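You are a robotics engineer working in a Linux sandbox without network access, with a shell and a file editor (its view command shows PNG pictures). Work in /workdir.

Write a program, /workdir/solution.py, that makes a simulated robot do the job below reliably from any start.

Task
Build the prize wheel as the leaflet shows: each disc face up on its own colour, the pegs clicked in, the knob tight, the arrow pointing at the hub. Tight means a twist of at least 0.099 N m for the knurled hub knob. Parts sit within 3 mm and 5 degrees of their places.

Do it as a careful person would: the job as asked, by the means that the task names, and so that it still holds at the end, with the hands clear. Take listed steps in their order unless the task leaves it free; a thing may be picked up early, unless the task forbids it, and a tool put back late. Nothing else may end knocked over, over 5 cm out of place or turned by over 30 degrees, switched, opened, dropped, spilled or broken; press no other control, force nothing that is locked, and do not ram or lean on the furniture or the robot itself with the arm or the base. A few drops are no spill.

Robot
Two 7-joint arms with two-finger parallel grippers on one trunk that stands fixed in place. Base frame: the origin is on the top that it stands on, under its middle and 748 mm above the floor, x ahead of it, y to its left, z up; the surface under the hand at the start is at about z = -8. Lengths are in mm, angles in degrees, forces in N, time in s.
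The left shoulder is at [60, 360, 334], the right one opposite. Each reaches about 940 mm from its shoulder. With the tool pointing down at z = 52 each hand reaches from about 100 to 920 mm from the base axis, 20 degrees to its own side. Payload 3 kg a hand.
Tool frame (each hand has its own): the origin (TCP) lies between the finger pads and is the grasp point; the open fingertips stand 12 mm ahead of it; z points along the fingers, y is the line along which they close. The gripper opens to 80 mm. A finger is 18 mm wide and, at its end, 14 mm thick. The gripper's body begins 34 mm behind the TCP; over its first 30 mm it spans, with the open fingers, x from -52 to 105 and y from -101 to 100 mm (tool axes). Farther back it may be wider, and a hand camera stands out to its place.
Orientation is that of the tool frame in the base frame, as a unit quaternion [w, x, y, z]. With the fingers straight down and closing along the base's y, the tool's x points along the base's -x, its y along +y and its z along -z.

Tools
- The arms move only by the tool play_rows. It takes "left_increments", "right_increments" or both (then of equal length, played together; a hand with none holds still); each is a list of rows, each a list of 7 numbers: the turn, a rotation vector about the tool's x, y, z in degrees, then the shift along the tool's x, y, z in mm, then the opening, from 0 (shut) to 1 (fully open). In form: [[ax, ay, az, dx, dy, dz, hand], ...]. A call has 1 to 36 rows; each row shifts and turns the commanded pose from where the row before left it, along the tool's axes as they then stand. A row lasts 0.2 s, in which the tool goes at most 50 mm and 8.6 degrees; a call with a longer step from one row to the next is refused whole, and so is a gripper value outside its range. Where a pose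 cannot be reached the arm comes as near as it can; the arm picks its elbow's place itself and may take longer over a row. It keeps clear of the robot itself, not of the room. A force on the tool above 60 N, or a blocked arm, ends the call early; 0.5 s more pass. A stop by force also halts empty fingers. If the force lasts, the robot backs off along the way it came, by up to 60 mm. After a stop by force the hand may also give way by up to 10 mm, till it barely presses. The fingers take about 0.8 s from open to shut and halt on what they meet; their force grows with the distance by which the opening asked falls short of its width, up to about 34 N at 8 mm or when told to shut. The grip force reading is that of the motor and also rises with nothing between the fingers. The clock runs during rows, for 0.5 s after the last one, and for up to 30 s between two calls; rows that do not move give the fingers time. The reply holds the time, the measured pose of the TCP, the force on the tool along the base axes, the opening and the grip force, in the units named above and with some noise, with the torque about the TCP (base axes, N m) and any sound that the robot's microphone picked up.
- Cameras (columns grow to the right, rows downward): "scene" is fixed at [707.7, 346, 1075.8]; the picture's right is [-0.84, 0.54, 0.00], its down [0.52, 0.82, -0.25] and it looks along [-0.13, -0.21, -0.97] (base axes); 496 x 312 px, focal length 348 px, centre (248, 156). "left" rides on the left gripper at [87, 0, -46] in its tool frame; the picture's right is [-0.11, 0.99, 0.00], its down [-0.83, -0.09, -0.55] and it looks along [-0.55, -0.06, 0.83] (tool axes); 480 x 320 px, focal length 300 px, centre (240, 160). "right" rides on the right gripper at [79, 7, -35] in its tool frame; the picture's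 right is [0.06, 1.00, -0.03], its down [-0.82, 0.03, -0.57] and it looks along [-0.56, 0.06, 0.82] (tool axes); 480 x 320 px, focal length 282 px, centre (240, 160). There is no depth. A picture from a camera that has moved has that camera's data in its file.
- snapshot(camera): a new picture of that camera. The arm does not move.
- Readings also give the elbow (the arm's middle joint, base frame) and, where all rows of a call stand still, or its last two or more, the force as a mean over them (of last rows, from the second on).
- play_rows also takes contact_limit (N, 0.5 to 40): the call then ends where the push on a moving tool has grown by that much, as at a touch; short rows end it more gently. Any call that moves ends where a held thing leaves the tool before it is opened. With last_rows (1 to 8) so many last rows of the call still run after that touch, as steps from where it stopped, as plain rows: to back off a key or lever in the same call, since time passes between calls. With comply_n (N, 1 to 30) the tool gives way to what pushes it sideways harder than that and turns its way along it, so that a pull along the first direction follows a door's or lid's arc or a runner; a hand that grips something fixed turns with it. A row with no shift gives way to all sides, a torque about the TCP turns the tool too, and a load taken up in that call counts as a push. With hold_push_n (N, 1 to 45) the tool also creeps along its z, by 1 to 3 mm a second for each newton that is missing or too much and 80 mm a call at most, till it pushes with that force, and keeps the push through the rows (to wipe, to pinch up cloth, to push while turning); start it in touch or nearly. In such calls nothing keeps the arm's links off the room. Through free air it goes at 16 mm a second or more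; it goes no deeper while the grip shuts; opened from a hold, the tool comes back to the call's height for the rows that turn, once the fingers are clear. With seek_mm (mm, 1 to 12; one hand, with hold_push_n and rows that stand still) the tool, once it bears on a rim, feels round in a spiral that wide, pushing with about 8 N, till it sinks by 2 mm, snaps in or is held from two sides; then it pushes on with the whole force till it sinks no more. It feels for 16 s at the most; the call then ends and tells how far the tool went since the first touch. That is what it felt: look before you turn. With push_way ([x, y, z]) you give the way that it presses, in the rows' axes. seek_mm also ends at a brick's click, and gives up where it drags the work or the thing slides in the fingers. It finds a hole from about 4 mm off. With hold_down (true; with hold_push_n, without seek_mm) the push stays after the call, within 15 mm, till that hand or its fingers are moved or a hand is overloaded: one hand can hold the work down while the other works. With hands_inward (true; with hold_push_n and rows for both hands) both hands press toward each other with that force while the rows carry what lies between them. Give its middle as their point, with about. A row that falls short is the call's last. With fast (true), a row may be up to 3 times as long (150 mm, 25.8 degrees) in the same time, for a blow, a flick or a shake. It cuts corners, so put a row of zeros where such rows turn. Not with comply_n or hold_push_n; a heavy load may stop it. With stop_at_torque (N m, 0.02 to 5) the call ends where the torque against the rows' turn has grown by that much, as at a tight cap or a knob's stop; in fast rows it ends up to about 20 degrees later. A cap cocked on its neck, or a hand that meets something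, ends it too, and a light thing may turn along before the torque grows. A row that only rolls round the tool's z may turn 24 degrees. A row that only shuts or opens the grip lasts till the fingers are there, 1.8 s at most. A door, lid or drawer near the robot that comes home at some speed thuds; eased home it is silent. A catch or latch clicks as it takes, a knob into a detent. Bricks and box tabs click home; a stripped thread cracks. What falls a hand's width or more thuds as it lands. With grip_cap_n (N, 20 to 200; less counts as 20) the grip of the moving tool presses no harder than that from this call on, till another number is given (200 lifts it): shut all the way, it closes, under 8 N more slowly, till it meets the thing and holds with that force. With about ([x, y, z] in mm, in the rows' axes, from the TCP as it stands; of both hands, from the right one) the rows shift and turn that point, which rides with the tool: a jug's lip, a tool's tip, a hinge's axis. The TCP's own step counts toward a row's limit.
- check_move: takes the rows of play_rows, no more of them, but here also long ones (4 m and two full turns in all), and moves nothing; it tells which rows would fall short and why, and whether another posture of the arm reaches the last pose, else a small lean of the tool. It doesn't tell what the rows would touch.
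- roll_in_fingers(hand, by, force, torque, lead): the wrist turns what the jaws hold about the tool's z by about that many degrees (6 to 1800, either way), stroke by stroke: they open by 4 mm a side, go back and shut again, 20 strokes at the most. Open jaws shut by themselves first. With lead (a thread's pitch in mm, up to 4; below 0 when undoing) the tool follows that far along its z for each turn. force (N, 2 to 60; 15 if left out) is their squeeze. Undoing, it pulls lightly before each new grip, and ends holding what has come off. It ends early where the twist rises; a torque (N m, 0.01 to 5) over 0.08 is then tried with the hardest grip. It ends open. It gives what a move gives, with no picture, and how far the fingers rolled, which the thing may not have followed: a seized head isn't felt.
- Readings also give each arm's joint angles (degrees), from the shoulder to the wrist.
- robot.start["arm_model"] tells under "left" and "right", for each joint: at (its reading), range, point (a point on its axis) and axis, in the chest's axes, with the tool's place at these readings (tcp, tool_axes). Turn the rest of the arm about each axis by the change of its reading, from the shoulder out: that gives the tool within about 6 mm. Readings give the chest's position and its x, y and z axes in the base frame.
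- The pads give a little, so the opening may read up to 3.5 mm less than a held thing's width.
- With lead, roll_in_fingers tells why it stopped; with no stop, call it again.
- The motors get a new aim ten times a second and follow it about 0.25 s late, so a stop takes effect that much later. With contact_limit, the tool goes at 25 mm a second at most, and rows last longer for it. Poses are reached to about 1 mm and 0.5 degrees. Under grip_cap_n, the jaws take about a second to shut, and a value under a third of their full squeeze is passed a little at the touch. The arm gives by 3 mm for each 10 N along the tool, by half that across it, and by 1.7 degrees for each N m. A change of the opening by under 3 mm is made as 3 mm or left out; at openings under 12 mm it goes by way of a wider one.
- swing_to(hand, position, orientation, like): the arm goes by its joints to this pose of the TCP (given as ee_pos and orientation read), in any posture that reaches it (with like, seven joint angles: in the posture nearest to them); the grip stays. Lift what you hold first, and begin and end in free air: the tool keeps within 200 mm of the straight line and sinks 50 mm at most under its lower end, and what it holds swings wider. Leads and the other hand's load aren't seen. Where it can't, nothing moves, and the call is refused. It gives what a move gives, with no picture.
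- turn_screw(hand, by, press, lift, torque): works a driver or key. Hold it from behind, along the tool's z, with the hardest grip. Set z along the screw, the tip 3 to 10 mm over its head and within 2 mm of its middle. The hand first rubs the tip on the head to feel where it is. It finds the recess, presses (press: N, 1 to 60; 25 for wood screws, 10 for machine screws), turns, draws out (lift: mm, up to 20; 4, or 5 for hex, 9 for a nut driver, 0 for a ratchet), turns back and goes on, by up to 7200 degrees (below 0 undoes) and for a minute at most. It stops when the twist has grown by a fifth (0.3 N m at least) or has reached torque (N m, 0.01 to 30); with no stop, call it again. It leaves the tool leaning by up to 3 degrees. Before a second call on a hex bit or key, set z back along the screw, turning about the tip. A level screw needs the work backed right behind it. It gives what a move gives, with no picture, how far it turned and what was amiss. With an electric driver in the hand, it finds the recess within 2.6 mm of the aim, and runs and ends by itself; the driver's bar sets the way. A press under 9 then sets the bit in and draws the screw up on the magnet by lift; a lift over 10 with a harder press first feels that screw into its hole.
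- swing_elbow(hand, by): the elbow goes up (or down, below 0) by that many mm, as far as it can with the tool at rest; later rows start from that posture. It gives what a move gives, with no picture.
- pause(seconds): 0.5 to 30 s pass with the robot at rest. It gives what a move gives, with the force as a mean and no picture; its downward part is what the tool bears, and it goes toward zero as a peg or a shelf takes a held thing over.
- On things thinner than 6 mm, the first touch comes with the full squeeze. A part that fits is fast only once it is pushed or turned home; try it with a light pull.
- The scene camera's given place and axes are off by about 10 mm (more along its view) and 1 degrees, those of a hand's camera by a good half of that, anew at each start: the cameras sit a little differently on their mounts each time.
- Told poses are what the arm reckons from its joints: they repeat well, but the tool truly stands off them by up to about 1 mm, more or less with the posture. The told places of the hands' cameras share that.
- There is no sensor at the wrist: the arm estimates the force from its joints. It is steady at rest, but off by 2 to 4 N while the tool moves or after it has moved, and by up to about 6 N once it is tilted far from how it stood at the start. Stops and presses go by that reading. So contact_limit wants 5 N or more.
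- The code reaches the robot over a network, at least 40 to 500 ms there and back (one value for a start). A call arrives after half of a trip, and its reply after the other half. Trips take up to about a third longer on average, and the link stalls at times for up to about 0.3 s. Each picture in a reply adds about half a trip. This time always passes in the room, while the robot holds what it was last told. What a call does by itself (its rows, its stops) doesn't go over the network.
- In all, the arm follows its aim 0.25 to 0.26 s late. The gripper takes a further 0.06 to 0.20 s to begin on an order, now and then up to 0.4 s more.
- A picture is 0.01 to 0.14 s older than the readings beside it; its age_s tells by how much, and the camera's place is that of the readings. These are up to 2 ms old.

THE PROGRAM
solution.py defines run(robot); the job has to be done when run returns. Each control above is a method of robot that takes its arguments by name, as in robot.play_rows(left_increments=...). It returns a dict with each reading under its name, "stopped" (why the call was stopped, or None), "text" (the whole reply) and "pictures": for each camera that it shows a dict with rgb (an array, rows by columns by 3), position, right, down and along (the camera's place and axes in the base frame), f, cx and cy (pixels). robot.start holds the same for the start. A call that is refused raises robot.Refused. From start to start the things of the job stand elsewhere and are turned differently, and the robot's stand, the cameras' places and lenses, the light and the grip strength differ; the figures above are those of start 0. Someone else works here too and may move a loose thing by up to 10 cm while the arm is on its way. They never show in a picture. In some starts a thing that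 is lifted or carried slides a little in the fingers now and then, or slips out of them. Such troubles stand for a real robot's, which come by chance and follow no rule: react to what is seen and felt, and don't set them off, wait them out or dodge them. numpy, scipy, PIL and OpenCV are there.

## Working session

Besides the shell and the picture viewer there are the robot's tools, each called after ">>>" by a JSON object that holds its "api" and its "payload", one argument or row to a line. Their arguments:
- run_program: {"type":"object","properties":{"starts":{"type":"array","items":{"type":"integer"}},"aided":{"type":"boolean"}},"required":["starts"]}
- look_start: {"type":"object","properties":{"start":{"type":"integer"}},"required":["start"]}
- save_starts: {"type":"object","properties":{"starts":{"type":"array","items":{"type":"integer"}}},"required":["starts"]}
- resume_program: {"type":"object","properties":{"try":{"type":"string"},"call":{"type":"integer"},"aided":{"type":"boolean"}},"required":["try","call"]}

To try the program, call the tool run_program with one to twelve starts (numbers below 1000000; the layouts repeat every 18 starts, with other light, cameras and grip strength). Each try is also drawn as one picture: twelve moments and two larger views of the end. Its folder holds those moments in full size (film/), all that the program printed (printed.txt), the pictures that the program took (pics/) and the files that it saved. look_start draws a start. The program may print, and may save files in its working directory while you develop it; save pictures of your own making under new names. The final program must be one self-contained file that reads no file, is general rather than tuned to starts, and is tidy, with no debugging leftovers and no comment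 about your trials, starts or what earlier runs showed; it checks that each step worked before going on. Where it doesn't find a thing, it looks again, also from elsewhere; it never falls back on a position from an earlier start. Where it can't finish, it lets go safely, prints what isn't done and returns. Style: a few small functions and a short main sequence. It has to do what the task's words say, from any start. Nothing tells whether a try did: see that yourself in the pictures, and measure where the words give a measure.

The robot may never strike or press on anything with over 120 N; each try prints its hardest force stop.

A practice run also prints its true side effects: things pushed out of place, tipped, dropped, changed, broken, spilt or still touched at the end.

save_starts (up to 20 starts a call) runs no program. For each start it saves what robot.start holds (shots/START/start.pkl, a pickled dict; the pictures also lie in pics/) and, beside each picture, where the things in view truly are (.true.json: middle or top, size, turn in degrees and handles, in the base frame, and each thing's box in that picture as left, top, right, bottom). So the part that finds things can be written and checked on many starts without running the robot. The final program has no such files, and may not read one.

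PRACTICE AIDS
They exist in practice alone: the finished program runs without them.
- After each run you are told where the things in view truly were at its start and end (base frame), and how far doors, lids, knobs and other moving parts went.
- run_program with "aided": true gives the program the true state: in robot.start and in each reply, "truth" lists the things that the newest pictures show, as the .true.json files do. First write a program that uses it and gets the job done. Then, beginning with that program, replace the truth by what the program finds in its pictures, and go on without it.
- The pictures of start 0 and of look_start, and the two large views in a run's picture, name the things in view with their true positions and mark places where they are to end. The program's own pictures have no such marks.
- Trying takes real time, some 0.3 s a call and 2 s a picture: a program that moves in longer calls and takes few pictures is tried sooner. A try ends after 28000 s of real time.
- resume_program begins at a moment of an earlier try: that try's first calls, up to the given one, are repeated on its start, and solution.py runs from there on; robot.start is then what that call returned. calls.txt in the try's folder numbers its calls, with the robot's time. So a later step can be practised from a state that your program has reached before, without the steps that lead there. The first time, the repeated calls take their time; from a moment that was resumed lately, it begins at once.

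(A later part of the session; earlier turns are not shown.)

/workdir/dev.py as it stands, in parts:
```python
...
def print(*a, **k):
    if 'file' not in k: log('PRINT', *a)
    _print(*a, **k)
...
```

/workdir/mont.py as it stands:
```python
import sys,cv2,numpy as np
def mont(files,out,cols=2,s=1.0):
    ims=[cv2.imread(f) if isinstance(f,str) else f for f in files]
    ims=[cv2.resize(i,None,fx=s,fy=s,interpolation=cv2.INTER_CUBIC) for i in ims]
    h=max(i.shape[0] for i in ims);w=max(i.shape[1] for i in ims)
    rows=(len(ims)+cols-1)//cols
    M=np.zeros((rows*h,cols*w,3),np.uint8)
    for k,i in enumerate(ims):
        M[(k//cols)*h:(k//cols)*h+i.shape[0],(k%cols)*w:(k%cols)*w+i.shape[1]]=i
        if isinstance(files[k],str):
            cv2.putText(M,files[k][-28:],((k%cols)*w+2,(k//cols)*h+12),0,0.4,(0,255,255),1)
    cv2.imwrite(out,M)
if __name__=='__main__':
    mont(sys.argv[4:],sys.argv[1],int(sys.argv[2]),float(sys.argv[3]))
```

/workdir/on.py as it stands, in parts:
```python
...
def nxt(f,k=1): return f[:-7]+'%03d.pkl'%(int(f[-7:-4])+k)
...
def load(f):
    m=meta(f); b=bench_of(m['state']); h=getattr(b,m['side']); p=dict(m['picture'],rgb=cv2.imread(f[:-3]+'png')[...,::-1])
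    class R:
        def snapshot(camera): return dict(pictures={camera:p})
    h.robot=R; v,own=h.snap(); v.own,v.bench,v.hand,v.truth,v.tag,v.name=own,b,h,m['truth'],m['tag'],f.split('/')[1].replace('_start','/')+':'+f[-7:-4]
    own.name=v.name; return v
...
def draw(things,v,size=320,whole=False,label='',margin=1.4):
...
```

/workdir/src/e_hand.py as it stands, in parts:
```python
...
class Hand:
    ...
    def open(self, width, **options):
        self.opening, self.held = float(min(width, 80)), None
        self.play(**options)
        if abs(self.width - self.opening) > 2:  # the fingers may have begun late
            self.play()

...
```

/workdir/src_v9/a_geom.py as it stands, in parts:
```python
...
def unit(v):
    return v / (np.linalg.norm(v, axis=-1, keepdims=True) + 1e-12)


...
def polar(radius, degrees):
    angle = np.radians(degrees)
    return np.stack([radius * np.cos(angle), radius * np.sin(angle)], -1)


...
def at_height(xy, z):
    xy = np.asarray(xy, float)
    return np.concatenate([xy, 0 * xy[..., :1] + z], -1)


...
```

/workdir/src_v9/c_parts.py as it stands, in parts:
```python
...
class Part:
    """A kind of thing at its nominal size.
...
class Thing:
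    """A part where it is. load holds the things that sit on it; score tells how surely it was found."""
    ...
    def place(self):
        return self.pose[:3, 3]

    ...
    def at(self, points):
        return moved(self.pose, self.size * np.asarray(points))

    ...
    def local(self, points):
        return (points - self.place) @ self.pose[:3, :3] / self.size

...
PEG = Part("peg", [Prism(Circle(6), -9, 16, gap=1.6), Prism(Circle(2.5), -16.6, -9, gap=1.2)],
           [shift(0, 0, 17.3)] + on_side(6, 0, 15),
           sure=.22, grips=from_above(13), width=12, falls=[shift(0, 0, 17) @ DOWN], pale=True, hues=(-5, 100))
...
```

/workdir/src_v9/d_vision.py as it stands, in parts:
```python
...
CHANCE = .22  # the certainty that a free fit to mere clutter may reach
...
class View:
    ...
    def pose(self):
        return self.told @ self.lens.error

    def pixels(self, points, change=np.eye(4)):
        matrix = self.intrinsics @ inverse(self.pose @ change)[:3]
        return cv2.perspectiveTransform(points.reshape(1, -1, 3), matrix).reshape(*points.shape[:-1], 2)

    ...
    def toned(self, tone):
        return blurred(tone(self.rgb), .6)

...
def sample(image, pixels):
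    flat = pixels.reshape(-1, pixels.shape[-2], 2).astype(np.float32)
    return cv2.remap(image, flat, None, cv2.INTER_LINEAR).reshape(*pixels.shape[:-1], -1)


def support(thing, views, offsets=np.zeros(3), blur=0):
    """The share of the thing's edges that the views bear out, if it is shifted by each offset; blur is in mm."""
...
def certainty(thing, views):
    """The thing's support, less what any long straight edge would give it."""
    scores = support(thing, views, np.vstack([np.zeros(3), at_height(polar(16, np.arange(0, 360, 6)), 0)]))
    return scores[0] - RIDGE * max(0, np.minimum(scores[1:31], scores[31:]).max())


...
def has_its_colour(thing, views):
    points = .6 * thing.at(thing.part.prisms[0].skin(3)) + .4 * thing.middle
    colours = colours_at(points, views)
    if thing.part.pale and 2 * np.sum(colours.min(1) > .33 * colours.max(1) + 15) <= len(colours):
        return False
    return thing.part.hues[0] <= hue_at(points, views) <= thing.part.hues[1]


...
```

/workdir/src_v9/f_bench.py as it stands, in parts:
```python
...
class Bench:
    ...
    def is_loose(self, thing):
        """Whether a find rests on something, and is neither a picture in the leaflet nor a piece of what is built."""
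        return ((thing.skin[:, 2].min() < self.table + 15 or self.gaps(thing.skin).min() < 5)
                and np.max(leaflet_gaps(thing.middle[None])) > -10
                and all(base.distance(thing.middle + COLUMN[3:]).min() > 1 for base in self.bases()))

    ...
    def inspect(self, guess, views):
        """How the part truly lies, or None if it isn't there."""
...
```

```bash
cd /workdir && ./py raw.py 3 042/107:139 140 146 149 150 145; cat src/d_vision.py
```

```text
# ---------------------------------------------------------------- vision

FAINT = 8  # edges weaker than this are grain
CREASE = .5  # the weight of an inner edge against a contour
RIDGE = .7  # how much of its support a find loses for lying on a long edge
CHANCE = .22  # the certainty that a free fit to mere clutter may reach
EMBLEM = 72  # the least contrast of a disc's emblem
DARK, LIGHT = 22, 35  # the shades of an empty and of a filled socket


class Lens:
    """How a hand's camera truly sits, against where it is told to be."""
    error = np.eye(4)


def camera_pose(picture):
    pose = shift(picture["position"])
    pose[:3, :3] = Rotation.from_matrix(np.c_[picture["right"], picture["down"], picture["along"]]).as_matrix()
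    return pose


class View:
    """A picture from a hand's camera. blockers are clouds of points that stand in its way."""

    def __init__(self, picture, told, lens, blockers):
        self.rgb = picture["rgb"].astype(np.float32)
        self.told, self.lens, self.focal = told, lens, picture["f"]
        self.intrinsics = np.array([[self.focal, 0, picture["cx"] - .5], [0, self.focal, picture["cy"] - .5], Z])
        self.free = np.zeros(self.rgb.shape[:2], np.float32)
        self.free[3:-3, 3:-3] = 1
        for cloud in blockers:
            hull = cv2.convexHull(self.pixels(cloud).astype(np.int32))
            cv2.fillConvexPoly(self.free, hull, 0)
            cv2.polylines(self.free, [hull], True, 0, 9)

    @property
    def pose(self):
        return self.told @ self.lens.error

    def pixels(self, points, change=np.eye(4)):
        matrix = self.intrinsics @ inverse(self.pose @ change)[:3]
        return cv2.perspectiveTransform(points.reshape(1, -1, 3), matrix).reshape(*points.shape[:-1], 2)

    def outline(self, thing, fine=False):
        """Points on the thing's edges in sight, their pixels, the outward normals there, and their weights."""
        rows = thing.edges(self.pose[:3, 3], fine)
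        pixels, along, out = (self.pixels(thing.at(rows[:, :3] + .1 * step)) for step in (0, rows[:, 3:6], rows[:, 6:9]))
        normals = unit(along - pixels)[:, ::-1] * [1, -1]
        normals *= np.sign(((out - pixels) * normals).sum(1, keepdims=True))
        return rows[:, :3], pixels, normals, np.linalg.norm(along - pixels, axis=1) * (CREASE + (1 - CREASE) * rows[:, 9])

    @functools.lru_cache(10)
    def toned(self, tone):
        return blurred(tone(self.rgb), .6)

    @functools.lru_cache(20)
    def field(self, tone, blur):
        """For each pixel: how a sharp edge there runs, whatever its contrast, and whether it is in sight."""
        down, right = np.gradient(blurred(self.toned(tone), .7) - blurred(self.toned(tone), 4), axis=(0, 1))
        slope = (right + 1j * down).astype(np.complex64)
        run = (slope * (slope if tone is colour else -abs(slope))).mean(-1)
        field = blurred(np.dstack([run.real, run.imag, (abs(slope) ** 2).mean(-1)]), blur)
        field[..., 2] = ndimage.maximum_filter(field[..., 2], int(2 * blur) * 2 + 3) + FAINT / blur
        return field * (self.free / field[..., 2])[..., None]


def blurred(image, spread):
    return cv2.GaussianBlur(image, (0, 0), spread).reshape(image.shape)


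def sample(image, pixels):
    flat = pixels.reshape(-1, pixels.shape[-2], 2).astype(np.float32)
    return cv2.remap(image, flat, None, cv2.INTER_LINEAR).reshape(*pixels.shape[:-1], -1)


def support(thing, views, offsets=np.zeros(3), blur=0):
    """The share of the thing's edges that the views bear out, if it is shifted by each offset; blur is in mm."""
    total = count = full = 0
    for view in views:
        points, _, normals, weights = view.outline(thing, fine=not blur)
        run = weights * (normals @ [1, 1j]) ** (2 if thing.part.tone is colour else 1)
        spread = np.clip(round(blur * view.focal / np.linalg.norm(view.pose[:3, 3] - thing.place)), .7, 6)
        shifted = (np.tile(offsets, len(points)) + thing.at(points).ravel()).reshape(*offsets.shape[:-1], -1, 3)
        field = sample(view.field(thing.part.tone, spread), view.pixels(shifted)).reshape(*offsets.shape[:-1], -1)
        total = total + field @ np.c_[run.real, run.imag, 0 * run.real].astype(np.float32).ravel()
        count, full = count + field[..., 2::3] @ weights, max(full, min(weights.sum(), 130 * np.median(weights)))
    return total / (np.maximum(count, .6 * full) + .1 * full)


def certainty(thing, views):
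    """The thing's support, less what any long straight edge would give it."""
    scores = support(thing, views, np.vstack([np.zeros(3), at_height(polar(16, np.arange(0, 360, 6)), 0)]))
    return scores[0] - RIDGE * max(0, np.minimum(scores[1:31], scores[31:]).max())


def less_ridges(scores, step):
    """The same for a grid of supports."""
    ways = np.unique(np.rint(polar(16 / step, np.arange(0, 180, 4))), axis=0)
    sides = [[ndimage.shift(scores, sign * way, order=0, cval=np.nan) for way in ways] for sign in (1, -1)]
    return scores - RIDGE * np.fmax.reduce(np.fmin(*sides), initial=0)


def search(guesses, views, reach, step):
    """Shift each guess over a level grid; gives the support and the thing wherever it peaks, the best first."""
    grid = np.arange(-(reach // step), reach // step + 1) * step
    offsets = at_height(np.stack(np.meshgrid(grid, grid), -1), 0)
    found = []
    for guess in guesses:
        seeing = [view for view in views if sample(view.free, view.pixels(guess.place + offsets)).any()]
        if seeing:
            scores = support(guess, seeing, offsets, step / 2)
            if guess.part in RODS and reach > 32:
                scores = less_ridges(scores, step)
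            peaks = (scores == ndimage.maximum_filter(scores, 5)) & (scores > max(.09, .7 * scores.max()))
            found += [(score, guess.after(shift(offset))) for score, offset in zip(scores[peaks], offsets[peaks])]
    return sorted(found, key=lambda pair: -pair[0])


def apart(found, gap, rivals=1):
    """Of things that stand closer together than the gap, keep only the first few."""
    kept = []
    for score, thing in found:
        if sum(np.linalg.norm((thing.middle - other.middle)[:2]) < gap for other in kept) < rivals:
            kept.append(thing)
            yield score, thing


def match(thing, view, width):
    """Pair the thing's edges with the picture's edges up to width pixels from them."""
    points, pixels, normals, _ = view.outline(thing, fine=width < 4)
    steps = np.arange(-width - 1.25, width + 1.3, .25)
    across = pixels[:, None] + normals[:, None] * steps[:, None]
    tone = view.toned(thing.part.tone)
    profile = np.mean([sample(tone, across + k * normals[:, None, ::-1] * [1, -1]) for k in (-1, 0, 1)], 0)
    fall = ndimage.uniform_filter1d(profile[:, :-6] - profile[:, 6:], 3, 1)
    fall = np.sqrt((fall ** 2).mean(-1)) if thing.part.tone is colour else fall[..., 0]
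    steps, before, here, after = steps[4:-4], fall[:, :-2], fall[:, 1:-1], fall[:, 2:]
    peaks = here * (here >= before) * (here > after)
    best = np.arange(len(points)), (peaks * np.exp(-(steps / width) ** 2)).argmax(1)
    offset = steps[best[1]] + .125 * (after - before)[best] / np.maximum((2 * here - before - after)[best], 1e-6)
    good = (peaks[best] > 2.5) & (sample(view.free, across).min((1, 2)) > .5)
    return view, points[good], (pixels + normals * offset[:, None])[good], normals[good]


def adjust(thing, matches, slack, tolerance):
    """Move the thing onto its matched edges.

    slack tells how far each of these is likely to be off: x, y, z (mm), the turns about them (degrees)
    and, if given, the size (percent) and the same six of the camera.
    """
    matches = [entry for entry in matches if len(entry[1])]
    if not matches:
        return thing
    slack = np.r_[slack, np.zeros(13 - len(slack)), .5]
    free = np.flatnonzero(slack)

    def changed(values):
        d = np.zeros(14)
        d[free] = values * slack[free]
        new = thing.after(shift(thing.place + d[:3]) @ turn(d[3:6]) @ shift(-thing.place))
        return replace(new, size=thing.size * (1 + d[6] / 100)), shift(d[7:10]) @ turn(d[10:13]), d[13]

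    def misses(values):
        new, camera, swell = changed(values)
        return np.concatenate([((view.pixels(new.at(points), camera) - pixels) * normals).sum(1) + swell
                               for view, points, pixels, normals in matches])

    values, steps = np.zeros(len(free)), np.eye(len(free))
    for _ in range(2):
        miss = misses(values)
        slopes = np.array([misses(values + 1e-3 * step) - miss for step in steps]) / 1e-3
        miss -= values @ slopes
        for _ in range(6):
            weighted = slopes / (tolerance ** 2 + (miss + values @ slopes) ** 2) * .5
            values = -np.linalg.solve(weighted @ slopes.T + steps, weighted @ miss)
    new, camera, _ = changed(values)
    lens = matches[0][0].lens
    lens.error = lens.error @ camera
    return new


def fit(thing, views, slack, widths=(5, 4, 3, 2, 1.5)):
    for width in widths:
        thing = adjust(thing, [match(thing, view, width) for view in views], slack, width / 3)
    return thing


def best_fit(starts, views, slack):
    return max((fit(start, views, slack) for start in starts), key=lambda thing: support(thing, views))


def resting(part, size, places, more=()):
    return [Thing(part, shift(place), size).fitting(part, rest) for place in places for rest in (*part.rests, *more)]


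def hunt(guesses, views, reach, step, slack, tries=3):
    """Search round the guesses and fit the best finds; gives them as search does, but with their certainty."""
    found = (pair for pair in search(guesses, views, reach, step) if has_its_colour(pair[1], views))
    fitted = [fit(thing, views, slack) for _, thing in itertools.islice(apart(found, 18, 3), tries)]
    return list(apart(sorted([(certainty(thing, views), thing) for thing in fitted], key=lambda pair: -pair[0]), 11))


def along_sight(view, point, shifts):
    return [point + unit(point - view.pose[:3, 3]) * by for by in shifts]


def calibrate(wheel, views, height_slack, size_slack):
    """Find how the camera sits on its hand from views of the wheel, and with it the wheel's true pose."""
    matches = []
    for view in views:
        guesses = [wheel.after(shift(place - wheel.place)) for place in along_sight(view, wheel.place, range(-60, 61, 6))]
        for _, guess in search(guesses, [view], 36, 3)[:1]:
            alone = fit(guess, [view], (9, 9, 9, 2, 2, 3))
            matches += [match(alone, view, 2)] * bool(support(alone, [view]) > .3)
    slack = (20, 20, height_slack, 0, 0, 3, size_slack, 8, 8, 15, .7, .7, .7)
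    for tolerance in 20, 3, 1:
        wheel = adjust(wheel, matches, slack, tolerance)
    wheel = fit(wheel, views, slack, (3, 2, 2, 1.5))
    if sum(support(wheel, [view]) > .35 for view in views) < 3:
        views[0].lens.error = np.eye(4)
        raise Mishap("the views of the wheel do not agree")
    return wheel


def colours_at(points, views):
    return np.vstack([sample(view.rgb, view.pixels(points))[sample(view.free, view.pixels(points))[:, 0] > .5]
                      for view in views])


def hue_at(points, views):
    """The hue there, in linear light so that glare leaves it alone."""
    colours = colours_at(points, views) ** 2.2
    return bearing_of(np.median(unit(colours @ polar(1, np.array([0, 120, 240]))), 0)) if len(colours) else np.nan


def has_its_colour(thing, views):
    points = .6 * thing.at(thing.part.prisms[0].skin(3)) + .4 * thing.middle
    colours = colours_at(points, views)
    if thing.part.pale and 2 * np.sum(colours.min(1) > .33 * colours.max(1) + 15) <= len(colours):
        return False
    return thing.part.hues[0] <= hue_at(points, views) <= thing.part.hues[1]


def disc_hue(disc, views):
    return hue_at(disc.at(at_height(polar(19, np.arange(0, 360, 10)), 14.5)), views)


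def field_hues(wheel, views):
    """The hues of the wheel's fields, from beside their rings."""
    spots = [np.vstack([polar(30, angle + np.arange(-15, 16, 5)), polar(95, angle + np.arange(-18, 19, 3))])
             for angle in range(0, 360, 60)]
    return np.array([hue_at(wheel.at(at_height(xy, 0)), views) for xy in spots])


def emblem(disc, views):
    """How much the middle of the disc's upper face stands out from its border; only its front bears an emblem."""
    middle, border = (colours_at(disc.at(at_height(polar(radii, np.arange(0, 3600, 37)), 15)), views)
                      for radii in (np.linspace(1, 9, 98), 19))
    return np.percentile((middle - np.median(border, 0)).max(1), 75) if len(middle) and len(border) else 0


def mouth_shade(peg, views):
    """How light the mouth of the peg's socket looks; an empty one is dark."""
    colours = colours_at(peg.at(at_height(polar(1.3, np.arange(0, 360, 30)), -7.5)), views)
    return whiteness(colours).mean() if len(colours) else np.nan


def knurling(knob, views):
    """How much more ribbed the knob's side looks than its two faces."""
    around, sums = polar(1, np.arange(0, 360, 3)), np.ones((2, 2))
    bands = [((1, 0), [(15.7, z) for z in (2, 5, 8, 11)]), ((.8, .6), [(14.8, 14), (13.5, 16)])]
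    bands += [((0, 1), [(r, 17)]) for r in (4, 8, 11)] + [((0, -1), [(r, 0)]) for r in (7.5, 11, 14)]
    for view, ((out, up), rings) in itertools.product(views, bands):
        seen = len(rings) * (at_height(out * around, up) @ unit(knob.local(view.pose[:3, 3])) > .2)
        shades = sample(view.toned(shade), view.pixels(knob.at([at_height(r * around, z) for r, z in rings]))).mean((0, 2))
        sums[int(out > 0)] += abs(shades - np.roll(shades, 2)) @ seen, seen.sum()
    faces, side = sums[:, 0] / sums[:, 1]
    return (side - faces) / (side + faces + .02)


def knob_as_it_lies(level, views):
    """The knob's outline is nearly round, so its knurling has to tell how it is tipped."""
    def changed(values):
        return level.tipped(6 * values[:2]).after(shift(values[2:]))

    def misfit(values):
        return -knurling(changed(values), views) - support(changed(values), views) / 2

    starts = [np.r_[polar(angle / 6, way), 0, 0, 0] for angle in range(0, 181, 20) for way in range(0, 360, 24)]
    start = min(starts, key=misfit)
    options = dict(initial_simplex=start + 1.5 * np.eye(6, 5), maxfev=200)
    best = minimize(misfit, start, method="Nelder-Mead", options=options)
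    return level if misfit(0 * start) < best.fun + .12 else changed(best.x)


def is_face_down(thing, views):
    """A disc then shows no emblem; a thing that stands on edge counts as such until it lies."""
    if thing.lying:
        return thing.part not in RODS
    return emblem(thing, views) < EMBLEM if thing.part is DISC else thing.tilt > 90
```

View /tmp/m.png

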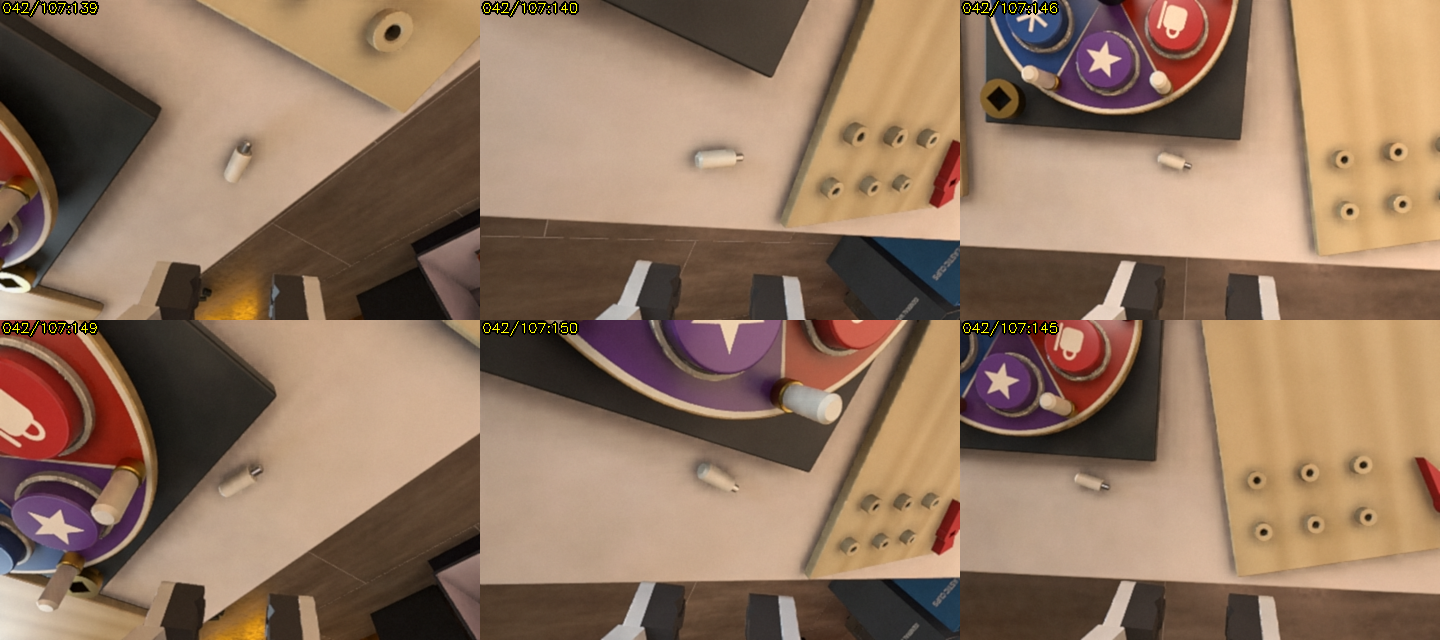

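```bash
cd /workdir; cat t52.py; cat t90.py; ls -la /tmp/cases.pkl; df -h /workdir | tail -1
```

```text
from on import *
import re
# data set: all inspections, with the truth of the part pooled between two drops/picks
OUT=[]
for run in sorted(glob.glob('runs/02[479]_*')+glob.glob('runs/0[34][0-9]_*')):
    segs=[[]]; last=[]
    for l in open(run+'/log.txt'):
        if ' PIC ' in l: last.append(int(l.split()[3])); segs[-1].append(('pic',last[-1])); tag=l.split()[-1]
        if ' INSPECT ' in l: segs[-1].append(('ins',last[-2],l,tag))
        if ' SCAN ' in l and 'find' in tag: segs[-1].append(('scan',last[-3],l,tag))
        if '.open ' in l or 'grasp.feel_to' in l or 'screw_knob 0' in l: segs.append([])
    for s in segs:
        T={}
        for e in s:
            if e[0]=='pic':
                for t in meta(f'{run}/v{e[1]:03d}.pkl')['truth']: T[t['name'],tuple(np.round(np.array(t['centre'])/6)) if 'peg' in t['name'] else 0]=t
        for e in s:
            if e[0]!='pic': OUT.append(dict(kind=e[0],f=f'{run}/v{e[1]:03d}.pkl',line=e[2],tag=e[3],truth=list(T.values()),guess=np.array(re.search(r'guess \[([^]]*)\]',e[2]).group(1).split(),float) if e[0]=='ins' else None))
pickle.dump(OUT,open('/tmp/cases.pkl','wb')); print(len(OUT))
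from on import *
import re
C=[c for c in pickle.load(open('/tmp/cases.pkl','rb')) if c['kind']=='ins' and c['f']>'runs/038' and 'None' not in c['line']]
n=0
for c in C[int(sys.argv[1])::2]:
    V=[load(c['f']),load(nxt(c['f']))]; b=V[1].bench
    m=re.search(r'-> (\S+) \[([^]]*)\] tilt (\d+)',c['line']); part=PARTS[m.group(1)]; old=np.array(m.group(2).split(),float)
    g=min([t for t in b.loose if t.part is part],key=lambda t:np.linalg.norm(t.place-c['guess'])); b.loose.remove(g)
    if int(m.group(3))>60 and part is not PEG: b.missed={part}
    t=b.inspect(g,V); n+=1
    if t is None or np.linalg.norm(t.place-old)>.7 or abs(t.tilt-int(m.group(3)))>1: print(V[0].name,t and (t.place,round(t.tilt)),'was',c['line'].split('->')[1].strip()[:95],flush=True)
print(n)
-rw-r--r-- 1 agent agent 4634751 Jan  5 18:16 /tmp/cases.pkl
/dev/vda        252G   13G   69G  16% /
```

```bash
cd /workdir && ./py t52.py && cat > t93.py <<'E'
from on import *
import re
# all peg inspections: best candidate regardless of threshold, with features
C=[c for c in pickle.load(open('/tmp/cases.pkl','rb')) if c['kind']=='ins' and c['f']>'runs/034' and 'place_peg' in c['tag']]
C=[c for c in C if 'None' in c['line'] or float(c['line'].split()[-1])<.33]
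OUT=[]; CHANCE=-1; PEG.sure=-1
for c in C[int(sys.argv[1])::2]:
    V=[load(c['f']),load(nxt(c['f']))]; b=V[1].bench
    G=[t for t in b.loose if t.part is PEG]
    if not G: continue
    g=min(G,key=lambda t:np.linalg.norm(t.place-c['guess'])); b.loose.remove(g); b.missed={PEG}
    t=b.inspect(g,V)
    if t is None or not b.is_loose(t): continue
    T=[x for x in c['truth'] if 'peg' in x['name']]
    d=min([np.linalg.norm(t.place-x['centre']) for x in T],default=99)
    OUT.append(dict(f=c['f'],pose=t.pose,size=t.size,d=d,c=certainty(t,V),s=support(t,V),g=g.score,h=t.place[2]-b.table,tilt=t.tilt))
pickle.dump(OUT,open(f'/tmp/peg{sys.argv[1]}.pkl','wb')); print(len(C),len(OUT))
E
time (./py t93.py 0 & ./py t93.py 1; wait)
```

```text
Traceback (most recent call last):
  File "/workdir/t52.py", line 16, in <module>
    for t in meta(f'{run}/v{e[1]:03d}.pkl')['truth']: T[t['name'],tuple(np.round(np.array(t['centre'])/6)) if 'peg' in t['name'] else 0]=t
             ~~~~^^^^^^^^^^^^^^^^^^^^^^^^^^
  File "/workdir/on.py", line 11, in meta
    def meta(f): return pickle.load(open(f,'rb'))
                                    ~~~~^^^^^^^^
FileNotFoundError: [Errno 2] No such file or directory: 'runs/043_start110/v001.pkl'
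python3.13: can't open file '/workdir/t93.py': [Errno 2] No such file or directory
python3.13: can't open file '/workdir/t93.py': [Errno 2] No such file or directory

real	0m0.060s
user	0m0.036s
sys	0m0.021s
```

```bash
cd /workdir && sed -i "s#^    segs=\[\[\]\]; last=\[\]#    if not os.path.exists(run+'/v001.pkl'): continue\n    segs=[[]]; last=[]#" t52.py && ./py t52.py; cat > t93.py <<'E'
from on import *
import re
# all peg inspections: best candidate regardless of threshold, with features
C=[c for c in pickle.load(open('/tmp/cases.pkl','rb')) if c['kind']=='ins' and c['f']>'runs/034' and 'place_peg' in c['tag']]
C=[c for c in C if 'None' in c['line'] or float(c['line'].split()[-1])<.33]
OUT=[]; CHANCE=-1; PEG.sure=-1
for c in C[int(sys.argv[1])::2]:
    V=[load(c['f']),load(nxt(c['f']))]; b=V[1].bench
    G=[t for t in b.loose if t.part is PEG]
    if not G: continue
    g=min(G,key=lambda t:np.linalg.norm(t.place-c['guess'])); b.loose.remove(g); b.missed={PEG}
    t=b.inspect(g,V)
    if t is None or not b.is_loose(t): continue
    T=[x for x in c['truth'] if 'peg' in x['name']]
    d=min([np.linalg.norm(t.place-x['centre']) for x in T],default=99)
    OUT.append(dict(f=c['f'],pose=t.pose,size=t.size,d=d,c=certainty(t,V),s=support(t,V),g=g.score,h=t.place[2]-b.table,tilt=t.tilt))
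pickle.dump(OUT,open(f'/tmp/peg{sys.argv[1]}.pkl','wb')); print(len(C),len(OUT))
E
time (./py t93.py 0 & ./py t93.py 1; wait)
```

```text
3270
561 116
561 119
real	6m45.190s
user	10m26.050s
sys	0m3.602s
```

```bash
cd /workdir && cat > t94.py <<'E'
from on import *
O=pickle.load(open('/tmp/peg0.pkl','rb'))+pickle.load(open('/tmp/peg1.pkl','rb'))
for name,lo,hi in (('table',0,11),('board',11,21.5),('stand/up',21.5,33),('wheel',33,99)):
    S=[o for o in O if lo<=o['h']<hi]
    print(name,'true',np.sort([o['c'] for o in S if o['d']<5])[:40]); print('   ghost',np.sort([o['c'] for o in S if o['d']>=5])[::-1][:40])
ims=[]
G=sorted([o for o in O if o['h']<33 and o['d']>=5],key=lambda o:-o['c'])[:24]+sorted([o for o in O if o['d']<5],key=lambda o:o['c'])[:16]
for o in G:
    v=load(o['f']); ims.append(draw([Thing(PEG,o['pose'],o['size'])],v,170,label=f"\nc {o['c']:.2f} s {o['s']:.2f} d {o['d']:.0f}",margin=2.2))
cv2.imwrite('/tmp/m.png',np.vstack([np.hstack(ims[i:i+8]) for i in range(0,len(ims)-7,8)]))
E
./py t94.py
```

```text
table true [0.23 0.23 0.23 0.23 0.23 0.23 0.24 0.24 0.24 0.24 0.24 0.25 0.25 0.25 0.25 0.25 0.25 0.26 0.26 0.26 0.27 0.27 0.27 0.27 0.27 0.27 0.27 0.28 0.28 0.28 0.28 0.28 0.28 0.28 0.28 0.28 0.28 0.28 0.29
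 0.29]
   ghost [0.31]
board true [0.23 0.24 0.24 0.25 0.25 0.26 0.26 0.26 0.26 0.26 0.26 0.26 0.27 0.27 0.27 0.28 0.28 0.28 0.28 0.28 0.28 0.28 0.28 0.28 0.28 0.28 0.28 0.28 0.29 0.29 0.29 0.29 0.29 0.29 0.29 0.29 0.29 0.29 0.29
 0.29]
   ghost [0.32 0.32 0.3  0.29]
stand/up true [0.26 0.27 0.28 0.29 0.29 0.29 0.3  0.3  0.3  0.3  0.3  0.31 0.31 0.31 0.31 0.31 0.31 0.31 0.31 0.32 0.32 0.32 0.32 0.32 0.32 0.32 0.32 0.38]
   ghost []
wheel true [0.24 0.3  0.31 0.31 0.31 0.32 0.32]
   ghost [0.22 0.22]
```

View /tmp/m.png

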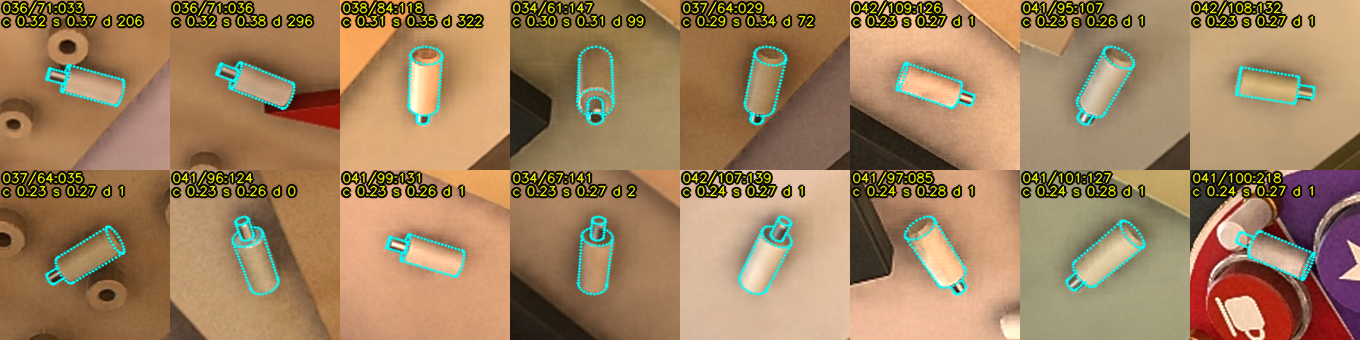

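```bash
cd /workdir && cp /tmp/peg0.pkl /tmp/pegA.pkl; cp /tmp/peg1.pkl /tmp/pegB.pkl; sed -i "s/^OUT=\[\]; CHANCE=-1;/import on; OUT=[]; on.CHANCE=-1;/; s/ or float(c\['line'\].split()\[-1\])<.33//" t93.py; time (./py t93.py 0 & ./py t93.py 1; wait); sed -i "s#^O=.*#O=list({o['f']:o for k in 'AB01' for o in pickle.load(open(f'/tmp/peg{k}.pkl','rb'))}.values())#" t94.py; ./py t94.py
```

```text
table true [0.23 0.23 0.23 0.23 0.23 0.23 0.24 0.24 0.24 0.24 0.24 0.25 0.25 0.25 0.25 0.25 0.25 0.26 0.26 0.26 0.27 0.27 0.27 0.27 0.27 0.27 0.27 0.28 0.28 0.28 0.28 0.28 0.28 0.28 0.28 0.28 0.28 0.28 0.29
 0.29]
   ghost [0.31]
board true [0.23 0.24 0.24 0.25 0.25 0.26 0.26 0.26 0.26 0.26 0.26 0.26 0.27 0.27 0.27 0.28 0.28 0.28 0.28 0.28 0.28 0.28 0.28 0.28 0.28 0.28 0.28 0.28 0.29 0.29 0.29 0.29 0.29 0.29 0.29 0.29 0.29 0.29 0.29
 0.29]
   ghost [0.32 0.32 0.3  0.29]
stand/up true [0.26 0.27 0.28 0.29 0.29 0.29 0.3  0.3  0.3  0.3  0.3  0.31 0.31 0.31 0.31 0.31 0.31 0.31 0.31 0.32 0.32 0.32 0.32 0.32 0.32 0.32 0.32 0.38]
   ghost []
wheel true [0.24 0.3  0.31 0.31 0.31 0.32 0.32]
   ghost [0.22 0.22]Traceback (most recent call last):
  File "/workdir/t93.py", line 12, in <module>
    t=b.inspect(g,V)
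  File "src/f_bench.py", line 214, in inspect
    thing = found[np.argmax(scores)]
                  ~~~~~~~~~^^^^^^^^
    return _wrapfunc(a, 'argmax', axis=axis, out=out, **kwds)
    return bound(*args, **kwds)
ValueError: attempt to get argmax of an empty sequence
Traceback (most recent call last):
  File "/workdir/t93.py", line 12, in <module>
    t=b.inspect(g,V)
  File "src/f_bench.py", line 214, in inspect
    thing = found[np.argmax(scores)]
                  ~~~~~~~~~^^^^^^^^
ValueError: attempt to get argmax of an empty sequence

real	0m6.572s
user	0m8.364s
sys	0m0.347s
```

View /tmp/m.png

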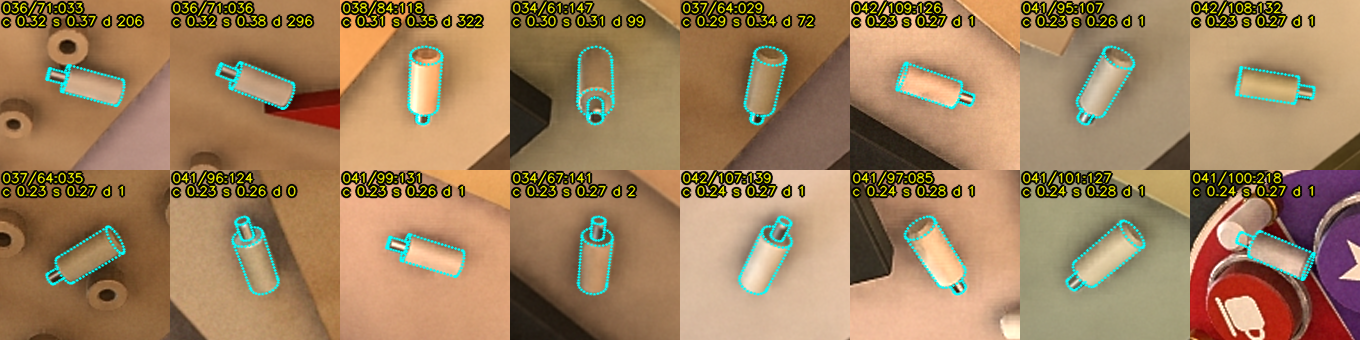

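```bash
cd /workdir && sed -i "s/on.CHANCE=-1; PEG.sure=-1/on.CHANCE=.01; PEG.sure=.01/" t93.py; time (./py t93.py 0 & ./py t93.py 1; wait); ./py t94.py
```

```text
320 133
320 121
table true [0.16 0.16 0.17 0.18 0.18 0.2  0.2  0.23 0.23 0.23 0.23 0.23 0.23 0.24 0.24 0.24 0.24 0.24 0.25 0.25 0.25 0.25 0.25 0.25 0.26 0.26 0.26 0.27 0.27 0.27 0.27 0.27 0.27 0.27 0.28 0.28 0.28 0.28 0.28
 0.28]
   ghost [0.31 0.19 0.18 0.18 0.18 0.18 0.17 0.17 0.17 0.16 0.16 0.16 0.16 0.15 0.14 0.14 0.14 0.14 0.14 0.14 0.14 0.14 0.14 0.14 0.13 0.13 0.13 0.13 0.13 0.13 0.13 0.13 0.13 0.13 0.13 0.12 0.12 0.12 0.12
 0.12]
board true [0.19 0.23 0.24 0.24 0.25 0.25 0.26 0.26 0.26 0.26 0.26 0.26 0.26 0.27 0.27 0.27 0.28 0.28 0.28 0.28 0.28 0.28 0.28 0.28 0.28 0.28 0.28 0.28 0.28 0.29 0.29 0.29 0.29 0.29 0.29 0.29 0.29 0.29 0.29
 0.29]
   ghost [0.32 0.32 0.3  0.29 0.2  0.18 0.18 0.18 0.17 0.16 0.16 0.15 0.15 0.15 0.15 0.14 0.14 0.14 0.13 0.13 0.13 0.13 0.13 0.13 0.12 0.12 0.12 0.12 0.11 0.11 0.11 0.11 0.1  0.1  0.1  0.1  0.1  0.1  0.08
 0.08]
stand/up true [0.26 0.27 0.28 0.29 0.29 0.29 0.3  0.3  0.3  0.3  0.3  0.31 0.31 0.31 0.31 0.31 0.31 0.31 0.31 0.32 0.32 0.32 0.32 0.32 0.32 0.32 0.32 0.38]
   ghost [0.2  0.2  0.19 0.16 0.15 0.15 0.15 0.15 0.14 0.14 0.14 0.14 0.14 0.14 0.13 0.13 0.13 0.12 0.12 0.12 0.12 0.12 0.12 0.11 0.11 0.1  0.09 0.09 0.09 0.08 0.07 0.06 0.05 0.05 0.03]
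wheel true [0.22 0.24 0.3  0.31 0.31 0.31 0.32 0.32]
   ghost [0.22 0.22 0.22 0.21 0.21 0.21 0.21 0.2  0.2  0.2  0.19 0.19 0.19 0.19 0.19 0.18 0.18 0.18 0.18 0.18 0.18 0.18 0.18 0.18 0.18 0.18 0.17 0.17 0.17 0.17 0.17 0.17 0.17 0.17 0.17 0.17 0.17 0.16 0.16
 0.16]
real	3m44.555s
user	5m56.460s
sys	0m2.328s
```

View /tmp/m.png

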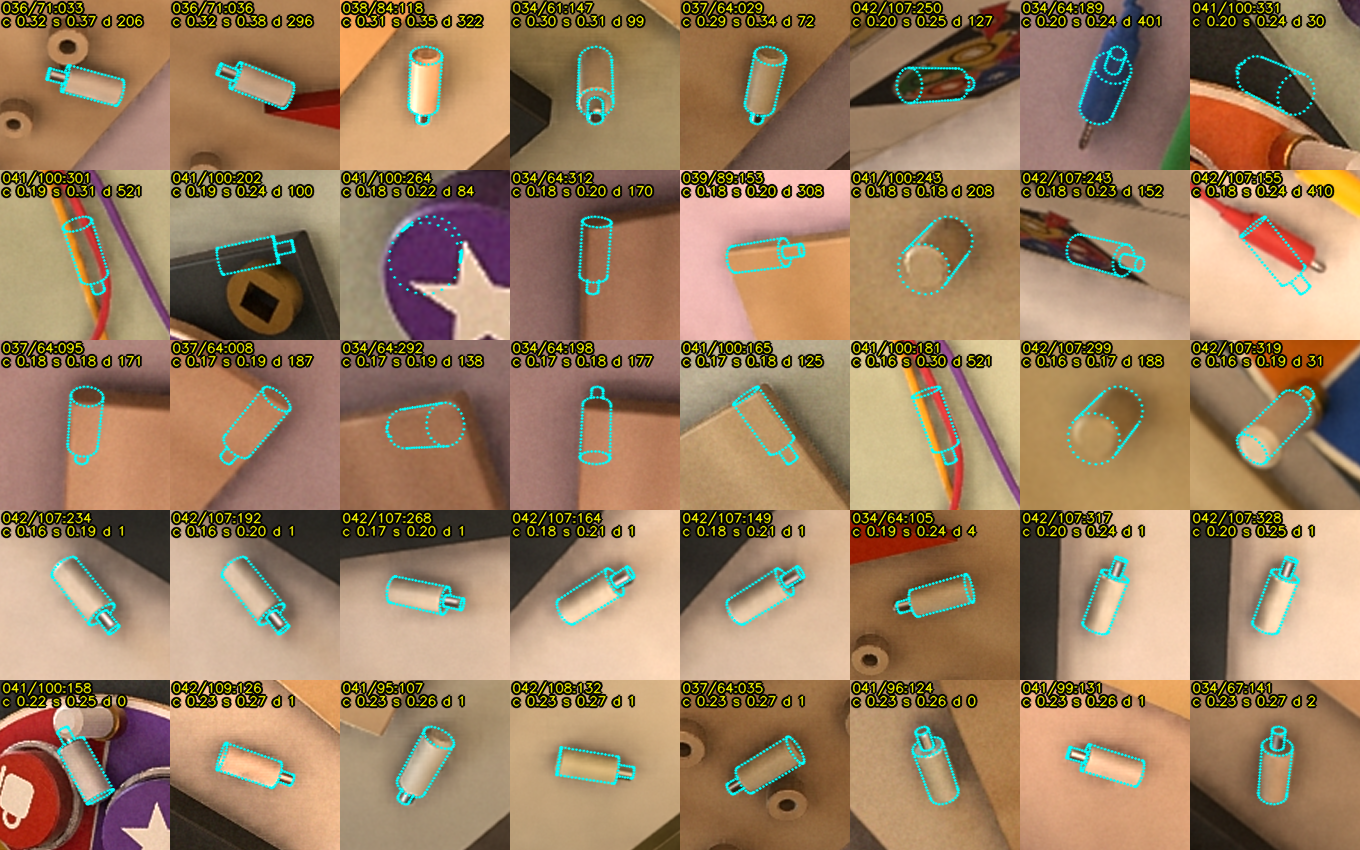

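```bash
cd /workdir && cat > t95.py <<'E'
from on import *
O=list({o['f']:o for k in 'AB01' for o in pickle.load(open(f'/tmp/peg{k}.pkl','rb'))}.values())
PIN=Part('pin',[PEG.prisms[1]])
def glint(t,V):
    out=[]
    for v in V:
        side=unit(np.cross(Z,t.local(v.pose[:3,3])))
        across=np.arange(-3,3.1,.5); pts=np.array([[side*a+Z*z for a in across] for z in (-11.5,-13,-14.5)])
        s=sample(v.toned(shade),v.pixels(t.at(pts))).mean((0,2))
        out.append(abs(np.diff(s)).sum()-abs(s[-1]-s[0]))
    return out
for o in O:
    if o['c']<.12: continue
    V=[load(o['f']),load(nxt(o['f']))]; t=Thing(PEG,o['pose'],o['size'])
    o['pin']=support(replace(t,part=PIN),V); o['col']=has_its_colour(t,V); o['gl']=glint(t,V)
    s=support(t,V,at_height(polar(16,np.arange(0,360,6)),0)); o['mx']=s.max(); o['ab']=abs(s).mean()
    o['true']=o['d']<5 or o['c']>.28
O=[o for o in O if 'pin' in o]
pickle.dump(O,open('/tmp/pegF.pkl','wb'))
E
./py t95.py; cat > t96.py <<'E'
from on import *
O=pickle.load(open('/tmp/pegF.pkl','rb'))
ims=[]
for name,f,top in (('pin',lambda o:o['pin'],.6),('glint mean',lambda o:np.mean(o['gl']),3),('glint min',lambda o:min(o['gl']),3),('abs',lambda o:o['ab'],.1)):
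    im=np.full((420,420,3),255,np.uint8)
    for x in np.arange(.1,.4,.05): cv2.line(im,(int((x-.1)*1500),0),(int((x-.1)*1500),420),(220,220,220))
    for y in range(0,11): cv2.line(im,(0,400-38*y),(420,400-38*y),(220,220,220))
    for o in O:
        p=(int((o['c']-.1)*1500),int(400-380*f(o)/top)); col=(0,160,0) if o['true'] else (0,0,255) if o['col'] else (255,170,170)
        if o['true'] and not o['col']: col=(0,0,0)
        cv2.circle(im,p,3,col,-1 if abs(o['tilt']-90)<50 else 1)
    cv2.putText(im,f'{name} 0..{top}',(5,14),0,.5,(0,0,0)); ims.append(im)
cv2.imwrite('/tmp/m.png',np.vstack([np.hstack(ims[:2]),np.hstack(ims[2:])]))
E
./py t96.py
```

```text
(no output)
```

View /tmp/m.png

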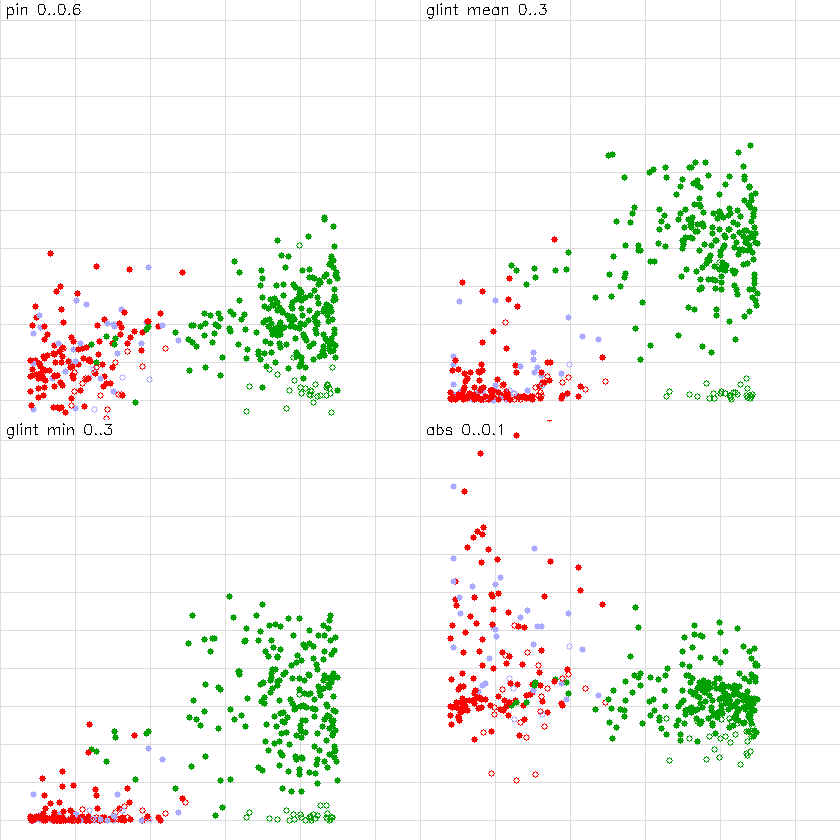

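```bash
cd /workdir && cat > t97.py <<'E'
from on import *
O=pickle.load(open('/tmp/pegF.pkl','rb'))
sc=lambda o:o['c']+(.1*min(np.mean(o['gl']),1)-.02)*(abs(o['tilt']-90)<50)
G=sorted([o for o in O if not o['true']],key=lambda o:-sc(o))[:12]+sorted([o for o in O if o['true']],key=sc)[:4]
ims=[]
for o in G:
  for k in 0,1:
    v=load(nxt(o['f'],k)); ims.append(draw([Thing(PEG,o['pose'],o['size'])],v,170,label=f"\nc {o['c']:.2f} >{sc(o):.2f} g {o['gl'][k]:.1f}\nd {o['d']:.0f} {o['col']} h{o['h']:.0f} t{o['tilt']:.0f}",margin=2.2))
cv2.imwrite('/tmp/m.png',np.vstack([np.hstack(ims[i:i+8]) for i in range(0,len(ims)-7,8)]))
E
./py t97.py; cat t70.py
```

```text
from on import *
import collections
mode=sys.argv[1]; old_search=search
def search2(guesses, views, reach, step):
    rim=int(16/step)+1
    grid = np.arange(-(reach // step)-rim, reach // step + 1+rim) * step
    offsets = at_height(np.stack(np.meshgrid(grid, grid), -1), 0)
    ring=np.unique(np.rint(polar(16/step,np.arange(0,180,4))).astype(int),axis=0)
    found = []
    for guess in guesses:
        seeing = [view for view in views if sample(view.free, view.pixels(guess.place + offsets)).any()]
        if seeing:
            scores = support(guess, seeing, offsets, step / 2)
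            scores=scores-RING*np.max([np.minimum(np.roll(scores,d,(0,1)),np.roll(scores,-d,(0,1))) for d in ring],0).clip(0)
            scores=scores[rim:-rim,rim:-rim]
            peaks = (scores == ndimage.maximum_filter(scores, 5)) & (scores > max(.08, .7 * scores.max()))
            found += [(score, guess.after(shift(offset))) for score, offset in zip(scores[peaks], offsets[rim:-rim,rim:-rim][peaks])]
    return sorted(found, key=lambda pair: -pair[0])
import on
if mode=='new': on.search=search2
S=collections.defaultdict(list); T=collections.Counter(); G=collections.defaultdict(list)
for run in [r for r in sorted(glob.glob('runs/03[458]*')) if r[-2:] in sys.argv[2:]]:
    run=run[5:]
    for tag,sl,spots,part,name in (('measure_wheel.scan',slice(0,3),FRONT_RIGHT,POST,'pointer post'),('survey_left.scan',slice(3,6),FRONT_LEFT,PEG,'rim peg')):
        F=shots(run,tag)[sl]
        if len(F)<3: continue
        views=[load(f) for f in F]; b=views[-1].bench; it=iter(views); b.missed={POST}; b.look=lambda *a: next(it)
        t0=time.process_time(); b.scan(spots,[part]); T[name]+=time.process_time()-t0
        found=[t for t in b.loose if t.part is part]; tr={tuple(t['centre']) for v in views for t in true(v,name)}
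        for c in tr:
            s=max([t.score for t in found if np.linalg.norm((t.middle-c)[:2])<15],default=0); S[name].append(s)
            if s<.2: print(run,name,c,round(s,2))
        G[name]+=[t.score for t in found if all(np.linalg.norm((t.middle-c)[:2])>15 for c in tr) and t.score<.25]
for k in S: print(k,len(S[k]),np.percentile(S[k],[0,5,20,50]),'ghosts',len(G[k]),np.percentile(G[k]+[0],[50,90]),'cpu',round(T[k]))
```

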